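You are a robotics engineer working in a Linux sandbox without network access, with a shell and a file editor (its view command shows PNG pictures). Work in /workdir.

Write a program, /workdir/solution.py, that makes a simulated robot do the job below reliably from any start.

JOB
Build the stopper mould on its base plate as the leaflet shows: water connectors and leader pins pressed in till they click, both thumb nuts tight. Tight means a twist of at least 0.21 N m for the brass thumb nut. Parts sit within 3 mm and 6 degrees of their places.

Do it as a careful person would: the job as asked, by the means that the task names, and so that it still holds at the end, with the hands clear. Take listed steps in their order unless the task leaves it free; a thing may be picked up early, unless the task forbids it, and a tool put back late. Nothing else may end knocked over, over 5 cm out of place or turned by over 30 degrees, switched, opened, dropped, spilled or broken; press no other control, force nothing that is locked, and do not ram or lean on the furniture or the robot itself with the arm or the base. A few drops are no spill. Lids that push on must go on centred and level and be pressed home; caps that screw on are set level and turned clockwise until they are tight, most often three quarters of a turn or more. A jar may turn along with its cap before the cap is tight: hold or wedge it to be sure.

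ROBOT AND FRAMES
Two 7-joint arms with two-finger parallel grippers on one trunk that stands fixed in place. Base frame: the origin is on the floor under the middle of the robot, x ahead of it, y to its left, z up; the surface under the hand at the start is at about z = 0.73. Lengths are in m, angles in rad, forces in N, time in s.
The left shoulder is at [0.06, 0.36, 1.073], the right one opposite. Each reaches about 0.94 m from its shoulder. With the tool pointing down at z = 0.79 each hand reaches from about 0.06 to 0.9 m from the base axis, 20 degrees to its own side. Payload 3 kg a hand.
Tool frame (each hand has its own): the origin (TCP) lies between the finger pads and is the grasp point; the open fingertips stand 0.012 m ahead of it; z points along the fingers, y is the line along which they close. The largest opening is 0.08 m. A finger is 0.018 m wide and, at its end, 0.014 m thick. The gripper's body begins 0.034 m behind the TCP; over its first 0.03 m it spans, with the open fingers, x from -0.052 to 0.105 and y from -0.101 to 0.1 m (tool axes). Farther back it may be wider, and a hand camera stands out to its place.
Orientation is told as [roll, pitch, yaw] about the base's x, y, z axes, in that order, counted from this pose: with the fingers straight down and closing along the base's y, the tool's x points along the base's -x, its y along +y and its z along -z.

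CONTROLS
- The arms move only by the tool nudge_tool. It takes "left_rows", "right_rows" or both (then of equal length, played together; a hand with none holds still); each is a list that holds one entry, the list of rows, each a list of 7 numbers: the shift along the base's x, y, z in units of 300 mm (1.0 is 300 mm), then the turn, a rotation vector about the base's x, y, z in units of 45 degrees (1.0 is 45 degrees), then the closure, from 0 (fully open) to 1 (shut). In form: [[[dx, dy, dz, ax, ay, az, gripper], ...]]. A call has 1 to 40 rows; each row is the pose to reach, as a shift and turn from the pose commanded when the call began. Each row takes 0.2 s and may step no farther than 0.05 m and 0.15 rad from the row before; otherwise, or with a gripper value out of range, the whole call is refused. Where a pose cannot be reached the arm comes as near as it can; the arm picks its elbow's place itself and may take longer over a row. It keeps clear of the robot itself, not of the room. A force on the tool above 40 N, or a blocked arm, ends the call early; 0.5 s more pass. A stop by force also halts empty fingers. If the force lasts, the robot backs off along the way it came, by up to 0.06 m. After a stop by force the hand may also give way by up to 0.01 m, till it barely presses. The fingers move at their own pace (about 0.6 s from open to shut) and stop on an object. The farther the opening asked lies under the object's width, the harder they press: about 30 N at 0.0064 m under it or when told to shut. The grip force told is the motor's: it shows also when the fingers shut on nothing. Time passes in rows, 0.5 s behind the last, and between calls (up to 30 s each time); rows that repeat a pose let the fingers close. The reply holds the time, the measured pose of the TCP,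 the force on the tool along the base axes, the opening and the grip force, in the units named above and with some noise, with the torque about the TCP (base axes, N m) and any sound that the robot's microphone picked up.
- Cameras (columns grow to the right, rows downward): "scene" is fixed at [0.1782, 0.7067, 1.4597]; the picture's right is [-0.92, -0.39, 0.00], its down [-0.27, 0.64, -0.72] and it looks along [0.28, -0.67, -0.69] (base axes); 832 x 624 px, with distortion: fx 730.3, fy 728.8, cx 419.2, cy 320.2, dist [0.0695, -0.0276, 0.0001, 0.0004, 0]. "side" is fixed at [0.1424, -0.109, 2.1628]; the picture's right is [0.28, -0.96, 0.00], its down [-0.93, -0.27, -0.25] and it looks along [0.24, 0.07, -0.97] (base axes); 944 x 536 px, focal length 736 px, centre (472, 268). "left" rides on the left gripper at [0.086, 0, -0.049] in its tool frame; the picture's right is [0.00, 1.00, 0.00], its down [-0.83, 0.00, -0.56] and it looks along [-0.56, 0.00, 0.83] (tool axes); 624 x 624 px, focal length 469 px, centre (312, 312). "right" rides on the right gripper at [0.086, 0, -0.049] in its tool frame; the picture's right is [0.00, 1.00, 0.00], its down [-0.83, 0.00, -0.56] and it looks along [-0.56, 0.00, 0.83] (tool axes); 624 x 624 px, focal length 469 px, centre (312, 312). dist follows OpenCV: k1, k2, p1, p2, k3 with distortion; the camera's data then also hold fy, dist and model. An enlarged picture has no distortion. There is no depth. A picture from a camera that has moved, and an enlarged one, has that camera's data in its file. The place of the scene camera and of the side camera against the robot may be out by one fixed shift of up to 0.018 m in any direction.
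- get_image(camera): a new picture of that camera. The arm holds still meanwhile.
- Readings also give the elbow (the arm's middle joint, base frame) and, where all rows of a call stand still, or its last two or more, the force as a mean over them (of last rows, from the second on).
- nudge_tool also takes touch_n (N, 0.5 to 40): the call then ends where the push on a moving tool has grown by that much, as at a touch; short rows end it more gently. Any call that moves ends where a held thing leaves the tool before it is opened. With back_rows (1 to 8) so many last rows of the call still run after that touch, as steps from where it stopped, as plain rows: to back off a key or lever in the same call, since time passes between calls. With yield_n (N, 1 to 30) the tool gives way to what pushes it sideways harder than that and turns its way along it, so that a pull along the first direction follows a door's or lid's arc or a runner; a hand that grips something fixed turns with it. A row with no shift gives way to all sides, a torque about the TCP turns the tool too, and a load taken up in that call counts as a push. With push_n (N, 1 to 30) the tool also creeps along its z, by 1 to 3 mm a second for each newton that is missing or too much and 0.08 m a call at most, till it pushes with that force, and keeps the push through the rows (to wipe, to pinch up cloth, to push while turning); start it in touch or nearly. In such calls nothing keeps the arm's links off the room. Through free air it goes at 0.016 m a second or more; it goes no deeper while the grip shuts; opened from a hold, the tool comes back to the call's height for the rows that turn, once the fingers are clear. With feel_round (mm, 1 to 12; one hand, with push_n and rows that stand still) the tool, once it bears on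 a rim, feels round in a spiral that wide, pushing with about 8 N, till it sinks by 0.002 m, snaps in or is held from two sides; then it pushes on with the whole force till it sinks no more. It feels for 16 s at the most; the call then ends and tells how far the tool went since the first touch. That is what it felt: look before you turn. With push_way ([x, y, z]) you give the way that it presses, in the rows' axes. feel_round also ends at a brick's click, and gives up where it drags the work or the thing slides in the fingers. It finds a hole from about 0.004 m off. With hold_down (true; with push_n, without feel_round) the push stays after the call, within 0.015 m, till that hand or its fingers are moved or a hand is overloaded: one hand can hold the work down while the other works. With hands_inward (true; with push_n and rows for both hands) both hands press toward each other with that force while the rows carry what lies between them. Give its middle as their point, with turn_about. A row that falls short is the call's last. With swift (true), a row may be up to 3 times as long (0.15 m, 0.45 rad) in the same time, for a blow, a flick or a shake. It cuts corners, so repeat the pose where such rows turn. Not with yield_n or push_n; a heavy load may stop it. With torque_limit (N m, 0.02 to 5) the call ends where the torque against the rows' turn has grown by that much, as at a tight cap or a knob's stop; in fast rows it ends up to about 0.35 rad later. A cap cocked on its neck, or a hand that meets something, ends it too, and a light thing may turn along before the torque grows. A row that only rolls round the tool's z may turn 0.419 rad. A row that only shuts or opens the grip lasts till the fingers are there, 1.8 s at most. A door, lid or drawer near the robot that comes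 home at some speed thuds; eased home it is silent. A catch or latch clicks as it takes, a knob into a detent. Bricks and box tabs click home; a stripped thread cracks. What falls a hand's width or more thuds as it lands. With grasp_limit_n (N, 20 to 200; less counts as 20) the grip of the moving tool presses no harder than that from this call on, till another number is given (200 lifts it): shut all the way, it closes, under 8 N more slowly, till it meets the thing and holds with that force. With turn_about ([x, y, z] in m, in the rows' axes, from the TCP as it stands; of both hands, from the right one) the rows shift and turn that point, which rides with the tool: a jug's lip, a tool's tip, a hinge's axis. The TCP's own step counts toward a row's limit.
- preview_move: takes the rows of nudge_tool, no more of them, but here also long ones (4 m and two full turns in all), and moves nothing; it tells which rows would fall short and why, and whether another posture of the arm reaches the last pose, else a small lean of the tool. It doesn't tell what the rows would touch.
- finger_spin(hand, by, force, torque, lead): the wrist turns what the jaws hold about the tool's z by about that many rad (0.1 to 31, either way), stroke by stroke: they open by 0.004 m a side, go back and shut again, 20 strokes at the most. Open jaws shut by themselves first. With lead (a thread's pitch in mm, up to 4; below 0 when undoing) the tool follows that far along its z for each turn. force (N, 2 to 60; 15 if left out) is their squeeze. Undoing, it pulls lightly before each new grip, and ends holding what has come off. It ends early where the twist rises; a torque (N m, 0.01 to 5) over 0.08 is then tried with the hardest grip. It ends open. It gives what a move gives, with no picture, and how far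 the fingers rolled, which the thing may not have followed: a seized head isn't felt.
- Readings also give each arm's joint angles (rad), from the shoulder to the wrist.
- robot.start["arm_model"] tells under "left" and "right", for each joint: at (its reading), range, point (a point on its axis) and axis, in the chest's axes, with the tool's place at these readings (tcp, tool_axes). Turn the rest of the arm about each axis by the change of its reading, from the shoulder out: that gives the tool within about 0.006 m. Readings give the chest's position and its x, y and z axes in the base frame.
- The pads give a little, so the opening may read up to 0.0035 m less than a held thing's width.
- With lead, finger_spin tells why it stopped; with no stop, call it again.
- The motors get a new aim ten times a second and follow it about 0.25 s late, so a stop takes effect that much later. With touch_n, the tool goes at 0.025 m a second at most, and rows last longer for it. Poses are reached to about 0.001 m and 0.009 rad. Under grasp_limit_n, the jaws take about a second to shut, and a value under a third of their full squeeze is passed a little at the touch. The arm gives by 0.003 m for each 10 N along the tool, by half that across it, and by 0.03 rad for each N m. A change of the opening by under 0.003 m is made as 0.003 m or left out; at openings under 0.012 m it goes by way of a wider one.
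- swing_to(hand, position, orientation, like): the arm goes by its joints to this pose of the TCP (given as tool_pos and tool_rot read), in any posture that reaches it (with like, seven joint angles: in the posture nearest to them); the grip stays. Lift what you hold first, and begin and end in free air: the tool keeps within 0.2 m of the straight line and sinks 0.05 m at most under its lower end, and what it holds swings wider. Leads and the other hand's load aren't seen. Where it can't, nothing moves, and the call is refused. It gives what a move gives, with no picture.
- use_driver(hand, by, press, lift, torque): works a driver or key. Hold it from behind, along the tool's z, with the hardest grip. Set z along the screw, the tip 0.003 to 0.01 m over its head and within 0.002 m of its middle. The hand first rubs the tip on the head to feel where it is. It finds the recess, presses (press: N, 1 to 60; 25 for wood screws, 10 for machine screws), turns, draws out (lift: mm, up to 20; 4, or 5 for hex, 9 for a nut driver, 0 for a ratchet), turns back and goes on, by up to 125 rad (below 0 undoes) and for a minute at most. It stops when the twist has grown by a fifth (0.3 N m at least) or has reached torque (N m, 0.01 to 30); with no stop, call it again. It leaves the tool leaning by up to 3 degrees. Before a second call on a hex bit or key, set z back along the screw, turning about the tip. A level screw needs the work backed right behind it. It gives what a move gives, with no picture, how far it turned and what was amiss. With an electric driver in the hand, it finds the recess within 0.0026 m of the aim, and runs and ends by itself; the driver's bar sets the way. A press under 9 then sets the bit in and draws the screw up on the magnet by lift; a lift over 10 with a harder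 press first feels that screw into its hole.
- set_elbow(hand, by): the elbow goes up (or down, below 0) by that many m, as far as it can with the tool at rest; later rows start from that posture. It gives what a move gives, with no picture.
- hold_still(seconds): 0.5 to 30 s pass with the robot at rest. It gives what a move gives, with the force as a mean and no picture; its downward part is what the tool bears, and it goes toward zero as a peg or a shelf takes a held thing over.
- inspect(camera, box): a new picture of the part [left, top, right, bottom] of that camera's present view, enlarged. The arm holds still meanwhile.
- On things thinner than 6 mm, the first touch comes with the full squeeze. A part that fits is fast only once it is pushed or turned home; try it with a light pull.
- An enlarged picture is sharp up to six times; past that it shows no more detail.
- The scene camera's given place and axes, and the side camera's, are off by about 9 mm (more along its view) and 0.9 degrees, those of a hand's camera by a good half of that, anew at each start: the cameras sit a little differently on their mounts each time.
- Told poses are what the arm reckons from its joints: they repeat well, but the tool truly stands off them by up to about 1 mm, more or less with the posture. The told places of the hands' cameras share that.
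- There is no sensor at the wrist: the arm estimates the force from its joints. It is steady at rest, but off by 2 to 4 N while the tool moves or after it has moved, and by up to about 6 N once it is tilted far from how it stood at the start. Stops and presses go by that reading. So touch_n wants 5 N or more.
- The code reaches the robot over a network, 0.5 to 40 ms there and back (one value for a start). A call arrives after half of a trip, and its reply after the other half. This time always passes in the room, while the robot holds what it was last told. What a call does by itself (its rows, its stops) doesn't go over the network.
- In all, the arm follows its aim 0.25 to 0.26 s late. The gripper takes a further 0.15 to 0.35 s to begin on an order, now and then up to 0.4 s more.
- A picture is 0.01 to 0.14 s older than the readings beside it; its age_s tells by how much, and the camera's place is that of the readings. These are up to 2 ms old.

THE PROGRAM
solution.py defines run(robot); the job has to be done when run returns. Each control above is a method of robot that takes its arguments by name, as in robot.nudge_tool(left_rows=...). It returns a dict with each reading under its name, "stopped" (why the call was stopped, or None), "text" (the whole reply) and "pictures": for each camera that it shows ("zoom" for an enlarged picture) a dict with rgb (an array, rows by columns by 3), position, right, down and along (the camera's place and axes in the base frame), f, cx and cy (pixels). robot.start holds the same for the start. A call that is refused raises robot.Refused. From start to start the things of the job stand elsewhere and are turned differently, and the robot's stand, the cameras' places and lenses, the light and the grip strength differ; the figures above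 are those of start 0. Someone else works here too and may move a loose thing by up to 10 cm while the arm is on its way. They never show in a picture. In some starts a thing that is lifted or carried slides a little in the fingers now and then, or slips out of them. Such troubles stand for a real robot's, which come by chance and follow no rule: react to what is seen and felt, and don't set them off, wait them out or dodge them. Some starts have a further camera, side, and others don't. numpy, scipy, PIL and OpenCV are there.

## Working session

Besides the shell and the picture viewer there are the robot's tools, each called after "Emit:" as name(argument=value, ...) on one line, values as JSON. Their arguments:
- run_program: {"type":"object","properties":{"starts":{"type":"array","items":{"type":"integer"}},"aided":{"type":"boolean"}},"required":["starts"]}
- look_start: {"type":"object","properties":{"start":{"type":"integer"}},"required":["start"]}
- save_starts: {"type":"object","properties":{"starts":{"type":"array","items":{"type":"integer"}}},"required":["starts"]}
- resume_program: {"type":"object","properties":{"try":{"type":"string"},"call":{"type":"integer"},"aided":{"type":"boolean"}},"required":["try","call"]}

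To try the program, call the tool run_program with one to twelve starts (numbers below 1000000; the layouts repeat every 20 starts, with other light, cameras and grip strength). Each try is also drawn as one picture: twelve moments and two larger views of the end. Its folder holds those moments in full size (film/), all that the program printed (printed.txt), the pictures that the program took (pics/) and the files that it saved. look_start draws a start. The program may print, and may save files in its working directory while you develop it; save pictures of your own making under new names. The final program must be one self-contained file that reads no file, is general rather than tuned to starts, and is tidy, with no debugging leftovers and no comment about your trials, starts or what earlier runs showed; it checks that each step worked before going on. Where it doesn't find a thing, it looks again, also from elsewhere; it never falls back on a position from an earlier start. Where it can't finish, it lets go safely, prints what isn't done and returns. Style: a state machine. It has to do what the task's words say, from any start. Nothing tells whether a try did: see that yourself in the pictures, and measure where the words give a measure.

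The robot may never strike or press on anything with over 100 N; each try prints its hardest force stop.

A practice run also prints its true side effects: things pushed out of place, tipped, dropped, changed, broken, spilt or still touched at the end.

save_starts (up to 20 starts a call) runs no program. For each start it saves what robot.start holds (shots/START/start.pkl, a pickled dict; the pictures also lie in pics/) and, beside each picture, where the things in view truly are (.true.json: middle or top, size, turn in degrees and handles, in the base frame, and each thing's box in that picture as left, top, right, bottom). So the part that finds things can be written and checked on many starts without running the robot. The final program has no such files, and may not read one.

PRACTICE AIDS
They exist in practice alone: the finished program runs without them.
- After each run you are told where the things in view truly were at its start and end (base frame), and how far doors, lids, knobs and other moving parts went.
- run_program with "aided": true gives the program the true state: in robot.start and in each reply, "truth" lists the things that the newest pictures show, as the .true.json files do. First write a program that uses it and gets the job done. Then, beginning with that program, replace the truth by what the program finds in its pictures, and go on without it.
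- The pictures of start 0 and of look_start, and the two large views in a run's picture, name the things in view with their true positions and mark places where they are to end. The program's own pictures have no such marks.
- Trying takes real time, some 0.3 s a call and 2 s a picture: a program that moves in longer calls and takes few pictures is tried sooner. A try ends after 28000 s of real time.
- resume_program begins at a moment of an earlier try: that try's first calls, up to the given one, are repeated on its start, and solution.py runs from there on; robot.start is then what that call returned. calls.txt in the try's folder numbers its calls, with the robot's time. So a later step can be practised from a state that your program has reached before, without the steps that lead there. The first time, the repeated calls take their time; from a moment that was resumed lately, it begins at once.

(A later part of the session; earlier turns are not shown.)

```bash
cd /workdir; cat src/f_plan.py
```

```text
# ---------------------------------------------------------------- planning

LEANS = np.array([0, 15, -15, 30, -30, 45]) * DEG
FINGER_ROOM = 4 * MM
CRUISE = 0.2
SHOVE_GAP = 5 * MM
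ARM_BASE = Turned([(0, 105), (500, 105)])
PLATFORM_EDGE = Block((50, 1000, 75))


@dataclass(eq=False)
class Hold:
    """A way to hold a part: the tool's pose in the part's frame, the width between the pads,
    and the slack that each open finger leaves."""

    tool: np.ndarray
    width: float
    cost: float = 0.0
    slack: float = FINGER_ROOM

    @property
    def opening(self):
        return min(self.width + 2 * self.slack, WIDEST)


@dataclass(eq=False)
class Stance:
    """A hand at a part: its hold, where the part then is, and the arm's posture."""

    hand: Hand
    hold: Hold
    frame: np.ndarray
    posture: np.ndarray
    cost: float

    @property
    def tool(self):
        return self.frame @ self.hold.tool


@dataclass(eq=False)
class Station:
    """A pose of a hand from which the bench was first seen, and that view."""

    hand: Hand
    tool: np.ndarray
    view: View


def holds(thing, for_handover=False):
    """The ways to take a resting thing from above, cheapest first. Those for a handover leave its top free;
    others may take a lying thing askew or by its ends."""
    shape, frame, grip = thing.kind.shape, thing.straightened().frame, thing.kind.grip * MM
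    surface = shape.surface()
    heights = carry(frame, surface)[:, 2]
    if thing.lies:
        centre = carry(frame, Z * (shape.height - grip - FINGERTIP if for_handover else shape.height / 2))
        depth = min(FINGERTIP, centre[2] - heights.min() - 1.5 * MM)
        yaw, leans = heading(frame, 2), LEANS
        ways = [(0, x, -x / 6) for x in (0, -4, -8, -12, -17)] if for_handover else [
            (turn + skew, x, abs(x) / 5 + abs(skew) / 10 + (turn % 180 != 0))
            for turn in range(0, 360, 90 if shape.height < WIDEST else 180) for skew in range(-30, 31, 10)
            for x in ((0, 3, -3, 6, -6) if turn % 180 else (0, 6, -6, 12, -12, 19, -19, 29, -29, 38, -38))]
    else:
        centre, depth = np.r_[thing.middle[:2], heights.max() - grip / 2], grip / 2
        yaw, leans = heading(frame), LEANS[:-1]
        ways = [(0, 0, 0)] if isinstance(shape, Turned) else [
            (turn, x, abs(x) / 12) for turn, half in zip((0, 90), shape.half) for x in (0, 12, -12, 25, -25, 40, -40)
            if abs(x) * MM < 0.65 * half]
    found = []
    for (turn, x, cost), lean in itertools.product(ways, leans):
        rise = 9 * MM * abs(np.sin(lean)) - depth * (1 - np.cos(lean))
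        tool = (inverse(frame) @ shift(*centre) @ spin(Z, yaw + turn * DEG)
                @ tool_down((x * MM, 0, rise), 0, lean) @ shift(z=depth - FINGERTIP))
        between = carry(inverse(tool), surface)
        between = between[between[:, 2] < FINGERTIP]
        inner, outer = (between[np.abs(between[:, 0]) < reach * MM, 1] for reach in (7, 11))
        if len(inner) and np.ptp(outer) - np.ptp(inner) < 3 * MM and np.ptp(outer) < WIDEST - 2 * FINGER_ROOM:
            tool = tool @ shift(y=(outer.max() + outer.min()) / 2)
            cost += np.arccos(min(-(thing.frame @ tool)[2, 2], 1)) / (12 * DEG)
            found += [Hold(tool, np.ptp(outer), cost), Hold(tool, np.ptp(outer), cost + 3, FINGER_ROOM / 2)]
    return sorted(found, key=lambda hold: hold.cost)


def twins(kind, frame):
    """The poses in which a resting part would look the same."""
    thing = Thing(kind, frame)
    if thing.lies:
        return [frame, thing.turned(rotation(Z * np.pi)).frame] if kind.shape.reversible else [frame]
    count = 2 if isinstance(kind.shape, Block) else 18
    return [frame @ spin(Z, 2 * np.pi * i / count) for i in range(count)]


def room(tool, opening, cloud):
    """How far the hand's body and its fingers keep from a cloud of points."""
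    boxes = hand_boxes(opening).astype(np.float32)
    local = carry(inverse(tool), cloud).astype(np.float32)
    local = local[np.all((local > [-0.08, -0.12, -0.3]) & (local < [0.13, 0.12, 0.03]), axis=1)]
    beyond = np.maximum(np.abs(local[:, None] - boxes.mean(axis=1)) - np.ptp(boxes, axis=1) / 2, 0)
    distances = np.sqrt(np.einsum("pbk,pbk->pb", beyond, beyond).min(axis=0, initial=1))
    return distances[:len(BODY_BOXES)].min(), distances[len(BODY_BOXES):].min()


def meeting_turn(kind, giving, taking):
    """The turn about a part's axis that gives a second hand's hold most room beside the first, or None."""
    giver = np.vstack([Block((high - low) / MM).surface() + (low + high) / 2 - Z * abs(high - low) / 2
                       for low, high in np.sort(hand_boxes(giving.width), axis=1)])
    giver = carry(giving.tool, giver)
    turns = [spin(Z, angle * DEG) for angle in range(0, 360, 180 if isinstance(kind.shape, Block) else 90)]
    rooms = np.array([room(turn @ taking.tool, taking.opening, giver) for turn in turns])
    merits = np.where((rooms > [6 * MM, MM]).all(axis=1), rooms[:, 0], 0)
    return turns[merits.argmax()] if merits.any() else None


class Site:
    """What is known of the bench: the assembly, the loose things and the clutter."""

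    def __init__(self, base):
        self.base = base
        self.level = base[2, 3] - BASE_PLATE.shape.height
        self.slab = Thing(BASE_PLATE, base @ Assembly.SLAB[1])
        self.built, self.things, self.leads, self.blanks, self.phantoms = [], [], [], [], []
        self.clutter = np.zeros((0, 3))
        self.setbacks, self.stations = [], []
        self.area = None

    @property
    def assembly(self):
        return Assembly([(step.kind.shape, step.place) for step in self.built])

    def mould(self, step=None):
        """The assembly as (shape, pose): as it stands, or as it will when a step comes up."""
        steps = self.built if step is None else STEPS[:STEPS.index(step)]
        members = Assembly([(each.kind.shape, each.place) for each in steps]).members
        return [(shape, self.base @ frame) for shape, frame in members]

    def solids(self, *without, step=None):
        """Everything whose shape is known, as (shape, pose)."""
        return self.mould(step) + [(thing.kind.shape, thing.frame) for thing in self.things if thing not in without]

    def step_for(self, kind):
        return next(step for step in STEPS[len(self.built):] if step.kind is kind)

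    @property
    def known(self):
        """Everything whose place is known, as things."""
        posts = [Thing(Kind("post", shape), self.base @ frame) for shape, frame in Assembly.POSTS]
        return [self.slab, *posts, *(Thing(step.kind, self.base @ step.place) for step in self.built), *self.things]

    def lacks(self, kind):
        """How many things of a kind are not accounted for."""
        return kind.count - sum(each.kind is kind for each in (*self.built, *self.things))

    @property
    def missing(self):
        return [kind for kind in PARTS if self.lacks(kind)]

    def wants(self, thing):
        """Whether a thing is one of the missing ones, and not a known one seen as something else."""
        return self.lacks(thing.kind) > 0 and not any(
            other.encloses(thing.middle, 2 * MM) or other.kind is thing.kind and thing.encloses(other.middle, 2 * MM)
            for other in self.known + [phantom for phantom in self.phantoms if phantom.kind is thing.kind])

    def admit(self, thing):
        if self.wants(thing):
            self.things.append(thing)
            self.clutter = self.clutter[~thing.encloses(self.clutter, 16 * MM)]

    def doubt(self, thing):
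        """Makes a thing a lead, the first to be followed up."""
        self.things.remove(thing)
        self.leads.append(Thing(thing.kind, thing.frame, 1.0))

    def update(self, views, upset, earlier=()):
        """Takes in wide views. What they no longer bear out, and where missing things may be, become leads.
        Given earlier views from the same places, missing things are looked for where something has changed."""
        for thing in [thing for thing in self.things if thing.kind in PARTS]:
            others = solids_near(self.solids(thing), thing.middle)
            corners = carry(thing.frame, thing.kind.shape.corners(0))
            clear = nearest_views([view for view in views if view.shows(corners, others).mean() > 0.7], thing.middle)
            if clear and graded(thing.kind, thing.frame, clear, others).score < PLAUSIBLE:
                self.doubt(thing)
        if not self.missing:
            return
        fresh = [view.since(before) for view, before in zip(views, earlier)] or views
        overview = Overview([view.apart_from(self.solids()) for view in fresh] if upset else fresh, self.level, self.area)
        dev_masks(overview.views)  # DEV
        kinds = [kind for kind in (*PARTS, PIN_RACK, LONG_RACK) if self.lacks(kind)]
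        blocks = [lead for kind in kinds if isinstance(kind.shape, Block)
                  for lead in overview.leads(kind, self.known, upset and kind in PARTS)]
        for lead in sorted(blocks, key=by_score, reverse=True):
            if lead.score > (SURE if not upset or lead.kind not in PARTS else 1):
                self.admit(lead)
        for rack, pocket in itertools.product([thing for thing in self.things if thing.kind is PIN_RACK], PIN_POCKETS):
            pin = settle(Thing(EJECTOR_PIN, rack.frame @ pocket), views, 2 * MM, [(rack.kind.shape, rack.frame)])
            if pin.score > PLAUSIBLE:
                self.admit(pin)
            elif pin.score > FAINT:
                self.leads.append(Thing(EJECTOR_PIN, pin.frame, SURE))
        self.leads += blocks + [lead for kind in kinds if isinstance(kind.shape, Turned) and self.lacks(kind)
                                for lead in overview.leads(kind, self.known, upset)]

    def next_leads(self):
        """Takes the likeliest lead off the list, with the others at that spot. Spots that drew a blank come later."""
        self.leads = sorted((lead for lead in self.leads if self.wants(lead)),
                            key=lambda lead: -lead.score * 0.6 ** sum(map(lead.matches, self.blanks)))
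        same = [lead for lead in self.leads if lead.matches(self.leads[0])]
        self.leads = [lead for lead in self.leads if lead not in same]
        return same[:3]

    def base_in(self, view, step, frame):
        """The base plate's pose as one view has it; the step's part at its pose is in the way."""
        ways = freedoms([(X, MM), (Y, MM), (Z, 0.5 * MM)], [(Z, 0.003)])
        return fit(self.assembly, self.base, [view], ways, 2 * MM, [(step.kind.shape, frame)],
                   carry(self.base, step.place[:3, 3]))

    def seating(self, step, view):
        """The step's part as a view shows it on its guides, and its height above its place."""
        shape = step.kind.shape
        base = self.base_in(view, step, self.base @ step.place)
        others = [(member, base @ frame) for member, frame in self.assembly.members]
        seat = base @ step.place

        def merit(frame):
            return support(shape, frame, [view], 0.5 * MM, others)[0] - 0.05 * (frame[2, 3] - seat[2, 3] > 2 * MM)

        ways = freedoms([(X, 0.3 * MM), (Y, 0.3 * MM), (Z, MM)], [(X, 0.02), (Y, 0.02), (Z, 0.01)])
        found = max((fit(shape, seat @ shift(z=rise * MM), [view], ways, 2 * MM, others)
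                     for rise in range(0, int(step.mouth - step.z) + 3, 3)), key=merit)
        dev_view("check", view, [(shape, found)], f"score {merit(found):.2f} shift {(found[:3, 3] - seat[:3, 3]) * 1e3} tilt {gap(found, seat)[1] / DEG:.1f} base {(seat - self.base @ step.place)[:3, 3] * 1e3}", others)  # DEV
        return Thing(step.kind, self.base @ inverse(base) @ found, merit(found)), found[2, 3] - seat[2, 3]

    def add_clutter(self, points):
        """Takes in points seen on other things, with the columns under them."""
        cell = 8 * MM
        columns = [points[points[:, 2] > self.level + drop] - Z * drop for drop in np.arange(0, 0.1, cell)]
        self.clutter = np.unique(np.rint(np.vstack([self.clutter, *columns]) / cell), axis=0) * cell

    @contextlib.contextmanager
    def risking(self, hand, tool):
        """Notes a hand's pose as a setback, unless what is done there goes well."""
        self.setbacks.append((hand, tool))
        yield
        self.setbacks.pop()

    def penalty(self, hand, tool):
        """What speaks against a hand's pose, after troubles at that spot."""
        gaps = [gap(tool, failed) for each, failed in self.setbacks if each is hand]
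        return sum(1.5 + 3 * (angle < 0.25) for distance, angle in gaps if distance < 0.03)

    def cloud(self, *without, step=None):
        solids = self.solids(*without, step=step)
        return np.vstack([self.clutter] + [carry(frame, shape.surface()) for shape, frame in solids])

    def cruise(self, start, end, hang=0.0):
        """The height at which the tool passes over everything between two poses."""
        cloud = self.cloud()
        a, way = start[:2, 3], end[:2, 3] - start[:2, 3]
        along = np.clip((cloud[:, :2] - a) @ way / (way @ way + 1e-9), 0, 1)
        near = np.linalg.norm(cloud[:, :2] - a - along[:, None] * way, axis=1) < 0.16
        return max(cloud[near, 2].max(initial=0) + 0.05 + hang, self.level + CRUISE)

    def free_spots(self, thing, avoid=None):
        """Roomy poses among the parts for a thing, the best first, and if asked well away from another."""
        shape, straight = thing.kind.shape, thing.straightened().frame
        foot = np.r_[thing.middle[:2], carry(straight, shape.corners(0))[:, 2].min()]
        spots = np.array(list(itertools.product(*map(np.arange, self.area.min(axis=0), self.area.max(axis=0), (0.015, 0.015)))))
        limits = np.array([cv2.pointPolygonTest(self.area, spot, True) for spot in spots]) - shape.half.max() / 2
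        if avoid is not None:
            limits = np.minimum(limits, np.linalg.norm(spots - avoid.middle[:2], axis=1) - 0.15)
        spots, limits = spots[limits > 0], limits[limits > 0]
        taken = cKDTree(np.unique(self.cloud(thing)[:, :2].round(2), axis=0))
        options = []
        for yaw in np.arange(8 if thing.lies else 4 if thing.has_heading else 1) * np.pi / 4:
            turned = spin(Z, yaw) @ shift(*-foot) @ straight
            covered = np.unique(carry(turned, shape.surface())[:, :2].round(2), axis=0)
            space = np.minimum(taken.query(spots[:, None] + covered)[0].min(axis=1, initial=0.05), limits + 0.01)
            merits = space - 0.06 * np.linalg.norm(spots - thing.middle[:2], axis=1)
            chosen = []
            for i in np.argsort(-merits):
                if space[i] > 0.01 and len(chosen) < 4 and all(np.linalg.norm(spots[i] - spots[k]) > 0.05 for k in chosen):
                    chosen.append(i)
            options += [(merits[i], shift(*spots[i], self.level) @ turned) for i in chosen]
        return [frame for _, frame in sorted(options, key=lambda option: -option[0])]


class Planner:
    """Chooses hands, holds and postures that keep clear of everything on the site."""

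    def __init__(self, site, hands):
        self.site, self.hands, self.accessible = site, hands, []
        self.body = np.vstack([carry(shift(*hand.arm.points[0, :2], 0.7), ARM_BASE.surface()[::15]) for hand in hands]
                              + [carry(shift(0.1, 0, 0.7), PLATFORM_EDGE.surface()[::9])])

    def stances(self, kind, hold, frame, cloud, rises=(0.0,), alike=True):
        """For each hand the best stance at a part, if need be some way above its pose."""
        cloud = np.vstack([cloud, self.body])
        cloud = cloud[np.linalg.norm(cloud[:, :2] - frame[:2, 3], axis=1) < 0.24]
        best = {}
        for twin in twins(kind, frame) if alike else [frame]:
            for rise in rises:
                tool = shift(z=rise) @ twin @ hold.tool
                body, fingers = room(tool, hold.opening, cloud)
                if np.all(np.minimum((body, fingers), lowest_corners(tool, hold.opening) - self.site.level) > (3 * MM, 0.5 * MM)):
                    break
            else:
                continue
            cost = rise / (10 * MM) + 2 * max(1 - body / (15 * MM), 0) + 3 * max(1 - fingers / (5 * MM), 0)
            for hand in self.hands:
                if hand in best and best[hand].cost <= cost:
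                    continue
                posture = hand.arm.solve(tool)
                if (posture is None or hand.arm.room(posture, cloud) < 0.015
                        or hand.arm.follow(raised(tool, self.site.level + CRUISE + 0.04), posture) is None):
                    continue
                total = cost + 2 * hand.arm.strain(posture) + self.site.penalty(hand, tool)
                if hand not in best or total < best[hand].cost:
                    best[hand] = Stance(hand, hold, shift(z=rise) @ twin, posture, total)
        return best

    def placings(self, step, hold, cloud):
        """The stances that bring a part to its place, or so far onto its guides that it slides down them."""
        rises = np.arange(0, step.mouth - step.z - 6 if step.finish == "lay" else 0, 2) * MM
        return self.stances(step.kind, hold, self.site.base @ step.place, cloud, rises if len(rises) else (0.0,))

    def direct(self, thing, step, cloud):
        """The stances for taking an upright part and placing it with the same hand."""
        best, lowest = None, np.inf
        for hold in holds(thing):
            if hold.cost + 1.5 > lowest:
                break
            takings = self.stances(thing.kind, hold, thing.frame, cloud)
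            placings = self.placings(step, hold, cloud) if takings else {}
            for hand in takings.keys() & placings.keys():
                cost = hold.cost + takings[hand].cost + placings[hand].cost
                if cost < lowest:
                    best, lowest = (takings[hand], placings[hand]), cost
        return best, lowest

    def via_handover(self, thing, step, cloud):
        """The stances for taking a part with one hand and placing it with the other."""
        best, lowest, placings = None, np.inf, {}
        upright = [hold for hold in holds(Thing(thing.kind, pose())) if hold.tool[2, 2] < -0.999]
        for hold in holds(thing, True):
            if hold.cost + 1.5 > lowest:
                break
            for taking in self.stances(thing.kind, hold, thing.frame, cloud).values():
                other = next((other for other in upright if meeting_turn(thing.kind, hold, other) is not None), None)
                if other is not None and other not in placings:
                    placings[other] = self.placings(step, other, cloud)
                for placing in placings.get(other, {}).values():
                    cost = 1 + hold.cost + other.cost + taking.cost + placing.cost
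                    if placing.hand is not taking.hand and cost < lowest:
                        best, lowest = (taking, placing), cost
        return best, lowest

    def meeting(self, giver, giving, taker, taking):
        """The pose of a part at which two hands hold it with ease; their tools are given in its frame."""
        apart = unit(giving[:3, 2] - taking[:3, 2])
        options = []
        for roll in np.arange(12) * np.pi / 6:
            frame = (shift(0.45, 0, self.site.level + 0.28) @ spin(Y, roll)
                     @ pose(align(apart, -giver.sign * Y)) @ shift(*-giving[:3, 3]))
            tools = frame @ giving, frame @ taking
            postures = [hand.arm.solve(tool) if tool[2, 2] < 0.1 else None for hand, tool in zip((giver, taker), tools)]
            if all(posture is not None for posture in postures):
                options.append((giver.arm.strain(postures[0]) + taker.arm.strain(postures[1]), frame))
        if not options:
            raise Trouble("the hands cannot meet")
        return min(options, key=lambda option: option[0])[1]

    def plan(self, thing, without=None):
        """The stances for taking and for placing a thing when its turn comes, or None, and their cost."""
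        step = self.site.step_for(thing.kind)
        cloud = self.site.cloud(without or thing, step=step)
        return self.direct(thing, step, cloud) if thing.stands else self.via_handover(thing, step, cloud)

    def resting(self, thing, hold, hand, avoid=None):
        """The stance that sets a held thing down on a free spot where it is easy to take again."""
        cloud, options = self.site.cloud(thing), []
        for frame in self.site.free_spots(thing, avoid):
            stance = self.stances(thing.kind, hold, frame, cloud).get(hand)
            again, cost = self.plan(Thing(thing.kind, frame), thing) if stance else (None, None)
            options += [(stance.cost + cost, stance)] if again else []
            if len(options) == 4:
                break
        return min(options, key=lambda option: option[0])[1] if options else None

    def takings(self, thing, cloud):
        """A few of the best stances for taking a thing anyhow."""
        found = []
        for hold in holds(thing):
            if len(found) >= 3 and hold.cost + 1 > found[2].cost + found[2].hold.cost:
                break
            found += self.stances(thing.kind, hold, thing.frame, cloud).values()
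            found.sort(key=lambda stance: stance.cost + stance.hold.cost)
        return found[:3]

    def aside(self, thing, avoid=None):
        """The stances for moving a thing to a better spot, or None."""
        for taking in self.takings(thing, self.site.cloud(thing)):
            placing = self.resting(thing, taking.hold, taking.hand, avoid)
            if placing is not None:
                return taking, placing
        return None

    def shoving(self, thing):
        """The stance of shut fingers behind a thing, and the way to push it to where it can be taken; or None."""
        site, shape = self.site, thing.kind.shape
        cloud, surface = site.cloud(thing), carry(thing.frame, shape.surface())
        others = [other for other in site.known if other is not thing]
        clutter = cKDTree(site.clutter)
        yaw = heading(thing.frame, 2 if isinstance(shape, Turned) else 0)
        ways = [spin(Z, yaw + (turn + skew) * DEG)[:3, 0] for skew in (0, 5, -5, 12, -12)
                for turn in ((0, 180) if isinstance(shape, Turned) else (0, 180, 90, 270))]
        for distance in np.arange(0.02, 0.17, 0.02):
            ways = [way for way in ways if clutter.query(surface + way * distance)[0].min() > 4 * MM
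                    and cv2.pointPolygonTest(site.area, (thing.middle + way * distance)[:2], True) > -0.03
                    and not any(other.encloses(surface + way * distance, -1.5 * MM).any() for other in others)]
            for way in ways:
                stance = self.behind(thing, way, distance, cloud)
                if stance and all(self.takings(Thing(thing.kind, shift(*way * (distance + more)) @ thing.frame), cloud)
                                  for more in (-0.012, 0, 0.012)):
                    return stance, way * (distance + SHOVE_GAP)
        return None

    def behind(self, thing, way, distance, cloud):
        """The best stance from which shut fingers have a clear run to push a thing along, or None."""
        surface = carry(thing.frame, thing.kind.shape.surface())
        rear = surface[surface @ way < (surface @ way).min() + 5 * MM].mean(axis=0)
        rear = np.r_[(rear - way * ((rear - surface) @ way).max())[:2], self.site.level + FINGERTIP + 2 * MM]
        swept = np.vstack([cloud - way * moved for moved in np.linspace(0, distance + SHOVE_GAP, 6)])
        found = []
        for quarter, aside in itertools.product(range(4), (0, 4, -4, 8, -8)):
            place = rear - way * (SHOVE_GAP + (9, 14)[quarter % 2] * MM) + np.cross(Z, way) * aside * MM
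            tool = tool_down(place, np.arctan2(way[1], way[0]) + quarter * np.pi / 2)
            hold = Hold(inverse(thing.frame) @ tool, 0.0, abs(aside) / 4, 0.0)
            found += self.stances(thing.kind, hold, thing.frame, swept, alike=False).values()
        return min(found, key=lambda stance: stance.cost + stance.hold.cost, default=None)

    def tapping(self, thing, step):
        """The best stance from which shut fingers press on the high end of a plate cocked on its guides, or None."""
        shape, cloud = thing.kind.shape, self.site.cloud()
        spots = np.array([(x, y, 0) for x in np.linspace(-1, 1, 7) for y in (-1, 0, 1)]) * (shape.half - 9 * MM) + Z * shape.height
        heights = carry(thing.frame, spots)[:, 2]
        found = []
        for spot, height in itertools.compress(zip(spots, heights), heights > heights.mean()):
            for quarter, lean in itertools.product(range(4), LEANS[LEANS >= 0]):
                tool = tool_down(spot + Z * 9 * MM * np.sin(lean), quarter * np.pi / 2, lean) @ shift(z=-FINGERTIP)
                cost = (heights.max() - height) / MM + abs(spot[1]) / (10 * MM) + lean / (12 * DEG)
                found += self.stances(thing.kind, Hold(tool, 0.0, cost, 0.0), self.site.base @ step.place, cloud, alike=False).values()
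        return min(found, key=lambda stance: stance.cost + stance.hold.cost, default=None)

    def foresight(self):
        """A part that the growing mould would shut in, with the stances for moving it away; or None."""
        site = self.site
        parts = [thing for thing in site.things if thing.kind in PARTS]
        for thing in parts:
            step = site.step_for(thing.kind)
            if step is STEPS[len(site.built)] or thing in self.accessible or not site.slab.encloses(thing.middle, 0.12):
                continue
            if self.takings(thing, site.cloud(*parts, step=step)):
                self.accessible.append(thing)
            elif stances := self.aside(thing):
                return thing, stances
        return None

    def clearing(self, things):
        """What to move first so that one of these things can be put in: itself, or a part in its way.

        Returns that thing and its stances, or None."""
        for thing in things:
            stances = self.aside(thing)
            if stances is not None:
                return thing, stances
        pairs = [(np.linalg.norm(carry(other.frame, other.kind.shape.surface()) - thing.middle, axis=1).min(), thing, other)
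                 for thing in things for other in self.site.things
                 if other is not thing and other.kind in PARTS and other.kind is not EJECTOR_PIN]
        for distance, thing, other in sorted(pairs, key=lambda pair: pair[0]):
            stances = self.aside(other, thing) if distance < 0.12 else None
            if stances is not None:
                return other, stances
        return None
```

```bash
cd /workdir; cat src/c_vision.py src/e_hand.py
```

```text
# ---------------------------------------------------------------- vision

LUMA_CHROMA = np.array([[0.3, 0.5, 0.2], [0.7, -0.7, 0.0], [0.4, 0.4, -0.8]], np.float32)
HUES = {"red": (2, 14), "copper": (20, 13), "brass": (43, 13), "yellow": (50, 12),
        "green": (135, 30), "blue": (216, 24)}
DARKS = {"black": 0.95, "jet": 0.6}


def sample(image, pixels, mode=cv2.INTER_LINEAR):
    pixels = np.atleast_3d(pixels).astype(np.float32)
    return cv2.remap(image, pixels[..., 0], pixels[..., 1], mode)


def bearings(tensor, faint):
    """The directions of the edges in a structure tensor, as vectors at twice their angle, of length up to 1."""
    xx, xy, yy = np.moveaxis(tensor, -1, 0)
    strength = np.sqrt(xx + yy) + 1e-3
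    return np.dstack([yy - xx, -2 * xy]) / (strength * (strength + faint))[..., None]


def structure(image, blur):
    """The structure tensor (xx, xy, yy) of a picture's colour gradient."""
    image = cv2.GaussianBlur(image @ LUMA_CHROMA.T, (0, 0), blur)
    dx, dy = cv2.Scharr(image, -1, 1, 0) / 32, cv2.Scharr(image, -1, 0, 1) / 32
    return np.dstack([(dx * dx).sum(2), (dx * dy).sum(2), (dy * dy).sum(2)])


class View:
    """One picture of a hand's camera. 'screens' are the (shape, pose) that stand in its way."""

    def __init__(self, picture, mount, white, screens=()):
        axes = np.c_[picture["right"], picture["down"], picture["along"]]
        self.told = pose(Rotation.from_matrix(axes).as_matrix(), picture["position"])
        self.camera = self.told @ mount
        self.focal = picture["f"]
        self.centre = np.array([picture["cx"], picture["cy"]]) - 0.5
        self.image = picture["rgb"].astype(np.float32) / white.astype(np.float32)
        self.size = np.array(self.image.shape[1::-1])
        self.level = np.median(self.image)
        self.tensor = structure(self.image, 0.7)
        self.faint = max(2.5, 3 * np.sqrt(np.median(self.tensor[..., 0] + self.tensor[..., 2])))
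        self.screens = list(screens)
        self.heeded = np.ones(self.image.shape[:2], np.float32)

    def heeding(self, mask):
        """The view with its edges counted only as far as a mask (0 to 1) says."""
        view = copy.copy(self)
        view.heeded, view.tensor = self.heeded * mask, self.tensor * mask[..., None]
        return view

    def since(self, earlier):
        """The view as far as its fine detail differs from that of an earlier one from about the same place."""
        def detail(view):
            shades = np.log(cv2.GaussianBlur(view.image, (0, 0), 0.9) + 0.3 * view.level) @ LUMA_CHROMA.T
            return shades - cv2.GaussianBlur(shades, (0, 0), 2.5)

        def energy(image):
            return cv2.GaussianBlur(np.sum(image ** 2, axis=2), (0, 0), 2)

        now, before = detail(self), detail(earlier)
        greys = [np.uint8(np.clip(128 + 400 * image[..., 0], 0, 255)) for image in (now, before)]
        flow = np.clip(cv2.calcOpticalFlowFarneback(*greys, None, 0.5, 1, 61, 3, 5, 1.1, 0), -2, 2)
        before = sample(before, np.dstack(np.meshgrid(*map(np.arange, self.size))) + flow, cv2.INTER_CUBIC)
        change = energy(now - before)
        new = np.clip(change / (4 * np.median(change) + 0.2 * energy(before)) - 1, 0, 1)
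        return self.heeding(cv2.dilate(new, np.ones((3, 3))))

    def apart_from(self, solids):
        """The view without the edges of some known (shape, pose), and without all of the round ones."""
        mask = np.ones_like(self.heeded)
        for shape, frame in solids:
            if isinstance(shape, Turned):
                cv2.fillConvexPoly(mask, np.rint(self.outline(shape, frame, 0)).astype(np.int32), 0)
            reach = 1.3 * MM * self.scale(frame[:3, 3])
            _, pixels, normals = self.edges_of(shape, frame)
            along = normals[:, ::-1] * [reach, -reach]
            cv2.polylines(mask, np.rint(np.stack([pixels - along, pixels + along], axis=1)).astype(np.int32),
                          False, 0, int(np.clip(1.5 * reach, 3, 15)))
        return self.heeding(mask)

    @property
    def eye(self):
        return self.camera[:3, 3]

    def project(self, points):
        local = (points - self.eye) @ self.camera[:3, :3]
        return self.centre + self.focal * local[..., :2] / np.maximum(local[..., 2:], 0.01)

    def on_level(self, pixels, height):
        rays = np.insert((pixels - self.centre) / self.focal, 2, 1, axis=-1) @ self.camera[:3, :3].T
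        return self.eye + rays * (height - self.eye[2]) / np.minimum(rays[..., 2:], -0.05)

    def shows(self, points, others=()):
        """Which points lie in the picture with nothing in front of them."""
        pixels = self.project(points)
        shown = np.all((pixels > 5) & (pixels < self.size - 6), axis=1)
        for shape, frame in (*self.screens, *others):
            if shown.any():
                local = inverse(frame)
                shown[shown] = ~shape.hides(carry(local, points[shown]), carry(local, self.eye))
        return shown

    def edges_of(self, shape, frame, others=()):
        """A shape's edge points in this view, with their pixels and normals."""
        edges = shape.edges(carry(inverse(frame), self.eye))
        points = carry(frame, edges[:, :3])
        shown = self.shows(points, others)
        points, tangents = points[shown], edges[shown, 3:] @ frame[:3, :3].T
        pixels = self.project(points)
        along = unit(self.project(points + 1e-4 * tangents) - pixels)
        return points, pixels, np.c_[along[:, 1], -along[:, 0]]

    def edge_strength(self, pixels, normals, offsets):
        """How clearly (0 to 1) an edge of the right direction shows at offsets along each normal."""
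        tensor = sample(self.tensor, pixels[:, None] + normals[:, None] * offsets[:, None], cv2.INTER_CUBIC)
        nx, ny = normals.T[:, :, None]
        across = tensor[..., 0] * nx ** 2 + 2 * tensor[..., 1] * nx * ny + tensor[..., 2] * ny ** 2
        strength = np.sqrt(np.maximum(4 * across - 3 * (tensor[..., 0] + tensor[..., 2]), 0))
        return strength / (strength + self.faint)

    def outline(self, shape, frame, margin):
        """The convex polygon that a shape, grown by a margin, covers in the picture."""
        return cv2.convexHull(self.project(carry(frame, shape.corners(margin))).astype(np.float32))[:, 0]

    def colour_at(self, colour, pixels):
        return colour_match(colour, sample(self.image, np.clip(pixels, 0, self.size - 1)[None]), self.level)[0]

    def scale(self, point):
        """Pixels for each metre at a point."""
        return self.focal / max((point - self.eye) @ self.camera[:3, 2], 0.02)


class EdgeSearch:
    """The edges that a view shows near a shape's expected ones."""

    def __init__(self, view, shape, frame, reach, others=()):
        self.view = view
        self.points, self.pixels, self.normals = view.edges_of(shape, frame, others)
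        self.scale = view.scale(frame[:3, 3])
        self.reach = max(reach * self.scale, 2.0)
        offsets = np.arange(-np.ceil(self.reach) - 1, np.ceil(self.reach) + 1.1, 0.5 if self.reach < 12 else 1)
        if not len(self.points):
            self.peaks = self.places = np.zeros((0, 1))
            return
        strength = view.edge_strength(self.pixels, self.normals, offsets)
        before, at, after = strength[:, :-2], strength[:, 1:-1], strength[:, 2:]
        self.peaks = np.where((at >= before) & (at > after) & (at > 0.35), at, 0)
        self.places = offsets[1:-1] + (offsets[1] - offsets[0]) * np.clip(
            0.5 * (before - after) / np.minimum(before - 2 * at + after, -1e-6), -1, 1)

    def match(self, expected, width):
        """For each point the offset of the likeliest edge, and its weight."""
        weights = self.peaks ** 2 * np.exp(-0.5 * ((self.places - expected[:, None]) / width) ** 2)
        best = np.arange(len(weights)), weights.argmax(axis=1)
        return self.places[best], weights[best]

    def slopes(self, origin):
        """How each point's offset changes as the shape shifts and turns about an origin."""
        turn = self.view.camera[:3, :3]
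        depth = (self.points - self.view.eye) @ turn[:, 2]
        forward = -np.sum((self.pixels - self.view.centre) * self.normals, axis=1)
        by_shift = np.c_[self.normals * self.view.focal, forward] / depth[:, None] @ turn.T
        return np.hstack([by_shift, np.cross(self.points - origin, by_shift)])


def freedoms(shifts=(), turns=()):
    """Ways in which a pose may be off, from (direction, how much) pairs."""
    return np.array([[*np.multiply(*s), 0, 0, 0] for s in shifts] + [[0, 0, 0, *np.multiply(*t)] for t in turns]).T


def fit(shape, frame, views, ways, reach, others=(), pivot=None):
    """Moves a shape, in the given ways, till its edges lie on those of the views."""
    pivot = frame[:3, 3] if pivot is None else pivot
    amounts = np.zeros(ways.shape[1])

    def moved():
        twist = ways @ amounts
        return pose(rotation(twist[3:]), pivot + twist[:3]) @ shift(*-pivot) @ frame

    for span in (reach, reach / 2, reach / 4):
        searches = [EdgeSearch(view, shape, moved(), span, others) for view in views]
        searches = [(s, s.slopes(pivot) @ ways) for s in searches if len(s.points) > 5]
        start = amounts.copy()
        for narrowing in (0.7, 0.5, 0.35, 0.25, 0.2):
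            normal, gradient = np.eye(len(amounts)), -amounts
            for search, slopes in searches:
                expected = slopes @ (amounts - start)
                width = max(search.reach * narrowing, 1.0)
                found, weights = search.match(expected, width)
                weighted = slopes.T * weights / (4 * width ** 2)
                normal = normal + weighted @ slopes
                gradient = gradient + weighted @ (found - expected)
            amounts = amounts + np.linalg.solve(normal, gradient)
    return moved()


def promise(shape, frames, views, blur, others=()):
    """How well, roughly, the views' edges suit each of many like poses of a shape."""
    merits = np.zeros(len(frames))
    for view in views:
        edges = shape.edges(carry(inverse(frames[0]), view.eye))
        edges = edges[view.shows(carry(frames[0], edges[:, :3]), others)]
        if len(edges):
            edges = edges[::len(edges) // 150 + 1]
            start, end = (view.project(points @ frames[:, :3, :3].transpose(0, 2, 1) + frames[:, None, :3, 3])
                          for points in (edges[:, :3], edges[:, :3] + 1e-4 * edges[:, 3:]))
            x, y = np.moveaxis(unit(end - start), -1, 0)
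            found = sample(cv2.GaussianBlur(bearings(view.tensor, view.faint), (0, 0), blur * view.scale(frames[0, :3, 3])), start)
            merits += (found[..., 0] * (x * x - y * y) + found[..., 1] * 2 * x * y) @ rarity(edges[:, 3:]) / len(edges)
    return merits


def rarity(directions):
    """Weights of mean 1 under which edges count the less, the more of them have the same direction."""
    weights = np.maximum(np.sum(np.abs(directions @ directions.T) > 0.97, axis=1), 4) ** -0.5
    return weights / weights.mean()


def support(shape, frame, views, tolerance, others=(), even=False):
    """The share of a shape's edges that the views bear out, and how many points say so.
    If it is to be even, one long straight edge doesn't make up for the rest."""
    shares = [np.zeros(0)]
    for view in views:
        search = EdgeSearch(view, shape, frame, 2 * tolerance, others)
        if len(search.points):
            weights = search.match(np.zeros(len(search.points)), max(tolerance * search.scale, 0.8))[1]
            shown = np.minimum(weights / 0.5, 1)
            shares.append(min(shown, shown * rarity(search.normals), key=np.sum) if even else shown)
    shares = np.concatenate(shares)
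    return shares.sum() / (len(shares) + 5), len(shares)


def colour_match(colour, rgb, level):
    """How well (0 to 1) white-balanced pixels suit a named colour."""
    hue, saturation, value = np.moveaxis(cv2.cvtColor(np.atleast_3d(rgb), cv2.COLOR_RGB2HSV), -1, 0)
    chroma = saturation * value / level
    if colour in DARKS:
        return np.clip(2.5 * (1 - value / level / DARKS[colour]), 0, 1) * (chroma < 0.2)
    if colour == "steel":
        return np.clip((value / level - 0.4) / 0.3, 0, 1) * (saturation < 0.2)
    if colour == "cream":
        return (value > level) * (saturation < 0.4) * 1.0
    middle, spread = HUES[colour]
    off = np.abs((hue - middle + 180) % 360 - 180) / spread
    match = np.clip(2 - 1.3 * off, 0, 1) * np.clip((saturation - 0.15) / 0.15, 0, 1) * np.clip(chroma / 0.15, 0, 1)
    return np.maximum(match, 0.45 * (value > 225)) if colour in ("brass", "copper") else match


def paint_match(kind, frame, view, others=()):
    """How well the worst of a thing's colours shows where it should, less how its main one shows around it."""
    shares = []
    for colour, low, high in kind.paint:
        points = carry(frame, kind.shape.skin(carry(inverse(frame), view.eye), low * MM, high * MM))
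        points = points[view.shows(points, others)]
        if len(points):
            shares.append(view.colour_at(colour, view.project(points)).mean())
    around = view.colour_at(kind.paint[0][0], trace(view.outline(kind.shape, frame, 6 * MM), 3)).mean()
    return min(shares, default=0.0) - around * (kind.paint[0][0] != "steel")


def find_ports(view, height):
    """The base plate's pose from its blue and red rings, or None."""
    rings = []
    for colour in ("blue", "red"):
        mask = colour_match(colour, cv2.GaussianBlur(view.image, (0, 0), 0.8), view.level) > 0.4
        found = []
        for contour in cv2.findContours(mask.astype(np.uint8), cv2.RETR_EXTERNAL, cv2.CHAIN_APPROX_NONE)[0]:
            points = view.on_level(contour[:, 0].astype(float), height)
            radii = np.linalg.norm(points - points.mean(axis=0), axis=1)
            if 10 * MM < radii.mean() < 16 * MM and radii.std() < 1.5 * MM:
                found.append(points.mean(axis=0))
        rings.append(found)
    blue_port, red_port = Assembly.PORTS
    for blue, red in itertools.product(*rings):
        if abs(np.linalg.norm(blue - red) - np.linalg.norm(blue_port - red_port)) < 6 * MM:
            turn = rotation(Z * np.arctan2(*(blue - red)[1::-1]))
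            return pose(turn, (blue + red) / 2) @ shift(*-(blue_port + red_port) / 2)
    return None


def calibrate(views, base):
    """Finds the base plate's pose and how each camera sits on its mount.

    'views' holds for each hand its pictures of the plate. Returns the pose and the mounts."""
    shape = Assembly()
    spread = np.array([0.02, 0.02, 0.01, 0.05] + [0.005, 0.005, 0.005, 0.01, 0.01, 0.01] * len(views))

    def apply(values):
        mounts = {}
        for side, six in zip(views, values[4:].reshape(-1, 6)):
            mounts[side] = pose(rotation(six[3:]), six[:3])
            for view in views[side]:
                view.camera = view.told @ mounts[side]
        return shift(*values[:3]) @ base @ spin(Z, values[3]), mounts

    def misfit(values):
        frame = apply(values)[0]
        return np.concatenate([weights * np.sum((view.project(carry(frame, points)) - pixels) * normals, axis=1)
                               for view, points, pixels, normals, weights in marks] + [values / spread])

    marks = []
    for view in itertools.chain(*views.values()):
        rough = find_ports(view, base[2, 3])
        rough = base if rough is None or gap(rough, base)[0] > 0.04 else rough
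        anyhow = freedoms([(axis, 0.01) for axis in (X, Y, Z)], [(axis, 0.03) for axis in (X, Y, Z)])
        frame = fit(shape, fit(shape, rough, [view], anyhow, 8 * MM), [view], anyhow, 3 * MM)
        if support(shape, frame, [view], 0.5 * MM)[0] > 0.45:
            search = EdgeSearch(view, shape, frame, MM)
            offsets, weights = search.match(np.zeros(len(search.points)), 1.0)
            marks.append((view, carry(inverse(frame), search.points),
                          search.pixels + search.normals * offsets[:, None], search.normals, weights / 8))
    if any(sum(mark[0] in own for mark in marks) < 4 for own in views.values()):
        return None
    return apply(least_squares(misfit, np.zeros(len(spread)), x_scale=spread).x)



# ---------------------------------------------------------------- hands

CAMERA = pose(rotation(Y * -34.26 * DEG) @ rotation(Z * 90 * DEG), (0.0859, 0, -0.0485))
WIDEST = 0.08
FINGERTIP = 12 * MM
FINGER = Block((23, 27, 47))
BODY_BOXES = np.array([[(-21, -102, -50), (21, 102, -34)], [(-32, -103, -115), (32, 103, -44)],
                       [(-53, -18, -115), (-27, 18, -47)], [(75, -14, -90), (114, 14, -49)],
                       [(32, -14, -115), (85, 14, -72)], [(-60, -60, -300), (60, 60, -108)]]) * MM
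FINGER_BOXES = np.array([[(-9, 0, 5), (9, 15, 12)], [(-9.5, 0, -5), (9.5, 18, 5)],
                         [(-10, 0, -18), (10, 22, -5)], [(-11, 0, -34), (11, 27, -18)]]) * MM


class Trouble(Exception):
    """A step did not go as it should."""


def hand_boxes(opening):
    """The hand as boxes in the tool's frame, each given by two opposite corners."""
    finger = FINGER_BOXES + Y * opening / 2
    return np.vstack([BODY_BOXES, finger, finger * [1, -1, 1]])


def lowest_corners(tool, opening):
    """The heights of the lowest corner of the hand's body, and of its fingers."""
    heights = tool[2, 3] + (hand_boxes(opening) * tool[2, :3]).min(axis=1).sum(axis=1)
    return np.array([heights[:len(BODY_BOXES)].min(), heights[len(BODY_BOXES):].min()])


def raised(frame, height):
    return shift(z=max(height - frame[2, 3], 0)) @ frame


def camera_at(place, yaw, lean):
    """The tool's pose that brings its camera to a place."""
    tool = tool_down((0, 0, 0), yaw, lean)
    return shift(*place - (tool @ CAMERA)[:3, 3]) @ tool


def looking_at(target, distance, yaw, lean):
    """The tool's pose whose camera faces a target from a distance."""
    return camera_at(target - distance * (tool_down((0, 0, 0), yaw, lean) @ CAMERA)[:3, 2], yaw, lean)


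class Hand:
    """One arm with its gripper and camera. 'aim' is the pose last commanded, 'tool' the measured one."""

    def __init__(self, robot, side):
        self.robot, self.side = robot, side
        self.sign = 1 if side == "left" else -1
        self.arm = Kinematics(robot.start["arm_model"][side], np.array(robot.start["chest position"]))
        self.home = tool_down((0.40, 0.62 * self.sign, 1.1))
        self.mount, self.white = pose(), None
        self.note(robot.start)
        self.aim, self.opening = self.tool, WIDEST

    def note(self, reply):
        def reading(name):
            return np.array(reply[f"{self.side}_{name}"])

        self.reply = reply
        self.tool = pose(Rotation.from_euler("xyz", reading("tool_rot")).as_matrix(), reading("tool_pos")) @ DOWNWARD
        self.joints, self.force, self.width = reading("joint angles"), reading("force"), float(reading("grip_width"))

    def arrive(self, reply, goal):
        """Takes in the reply to a move and tells whether it got there."""
        self.note(reply)
        distance, angle = gap(self.tool, goal)
        self.aim = self.tool if reply["stopped"] else goal
        return not reply["stopped"] and distance < 4 * MM and angle < 0.06

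    def glide(self, goal, stride=0.04, pause=0, **options):
        """Moves straight to a pose, by rows of a given length."""
        distance, angle = gap(goal, self.aim)
        count = int(min(np.ceil(max(distance / stride, angle / 0.12, 1)), 40 - pause))
        move = np.r_[(goal[:3, 3] - self.aim[:3, 3]) / 0.3,
                     rotation_vector(goal[:3, :3] @ self.aim[:3, :3].T) / (np.pi / 4)]
        rows = [[*(move * min(row / count, 1)).tolist(), float(1 - self.opening / WIDEST)]
                for row in range(1, count + pause + 1)]
        return self.arrive(self.robot.nudge_tool(**{f"{self.side}_rows": [rows]}, **options), goal)

    def move(self, goal, **options):
        """Moves through free air, where the tool stands just as it is commanded."""
        for _ in range(2):
            if self.glide(goal, **options):
                return
            self.aim = self.tool
            if self.reply["stopped"]:
                break
        raise Trouble(f"the {self.side} hand was held up ({self.reply['stopped'] or 'out of reach'})")

    def ease(self):
        """Takes the load off the tool by commanding it to where it is."""
        if gap(self.aim, self.tool)[0] > MM:
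            self.glide(self.tool, stride=5 * MM)

    def back_off(self, way):
        """Draws away from a contact."""
        self.ease()
        self.glide(shift(*way) @ self.aim, stride=0.01)
        self.aim = self.tool

    def grip(self, opening):
        self.opening = min(opening, WIDEST)
        self.glide(self.aim, pause=1)

    def withdraw(self):
        """Eases the fingers off whatever they touch and draws them back."""
        if gap(self.aim, self.home)[0] > 0.01:
            self.grip(max(self.opening, self.width + 0.008))
            self.back_off(-0.07 * self.tool[:3, 2])

    def twirl(self, angle, torque, pitch):
        """Screws on what lies between the fingers, and returns how far they rolled."""
        self.note(self.robot.finger_spin(hand=self.side, by=float(angle), force=15, torque=torque, lead=pitch / MM))
        self.aim, self.opening = self.tool, self.width
        return self.reply["fingers rolled"]

    def swing(self, goal, posture=None, retry=True):
        """Goes to a pose by the joints, through free air; where that is refused, straight for half of the way."""
        posture = self.arm.solve(goal) if posture is None else self.arm.follow(goal, posture)
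        if posture is None:
            raise Trouble(f"the {self.side} arm has no posture for a pose")
        orientation = Rotation.from_matrix((goal @ DOWNWARD)[:3, :3]).as_euler("xyz")
        try:
            reply = self.robot.swing_to(hand=self.side, position=goal[:3, 3].tolist(),
                                        orientation=orientation.tolist(), like=posture.tolist())
        except self.robot.Refused as refusal:
            if not retry:
                raise Trouble(f"the {self.side} arm could not swing ({refusal})") from refusal
            halfway = self.arm.forward((self.joints + posture) / 2)[0]
            self.move(pose(halfway[:3, :3], (self.aim[:3, 3] + goal[:3, 3]) / 2))
            self.swing(goal, posture, retry=False)
            return
        if not self.arrive(reply, goal):
            self.aim = self.tool
            raise Trouble(f"the {self.side} arm's swing was cut short ({reply['stopped']})")

    def picture(self, target=None, radius=None):
        """A picture as it comes, enlarged around a target if one is given."""
        if target is None:
            return self.robot.get_image(camera=self.side)["pictures"][self.side]
        local = carry(inverse(self.tool @ CAMERA @ self.mount), target)
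        half = np.clip(469 * radius / local[2], 60, 311)
        middle = np.clip(312 + 469 * local[:2] / local[2], half, 624 - half)
        box = np.r_[middle - half, middle + half].astype(int).tolist()
        return self.robot.inspect(camera=self.side, box=box)["pictures"]["zoom"]

    def look(self, target=None, radius=None):
        picture = self.picture(target, radius)
        if self.white is None:
            pixels = picture["rgb"][:450].reshape(-1, 3) + 1.0
            self.white = np.median(pixels / pixels.mean(axis=1, keepdims=True), axis=0)
        fingers = [(FINGER, self.tool @ shift(0, side * (self.width / 2 + FINGER.half[1] + MM), -34 * MM))
                   for side in (1, -1)]
        return View(picture, self.mount, self.white, fingers)
```

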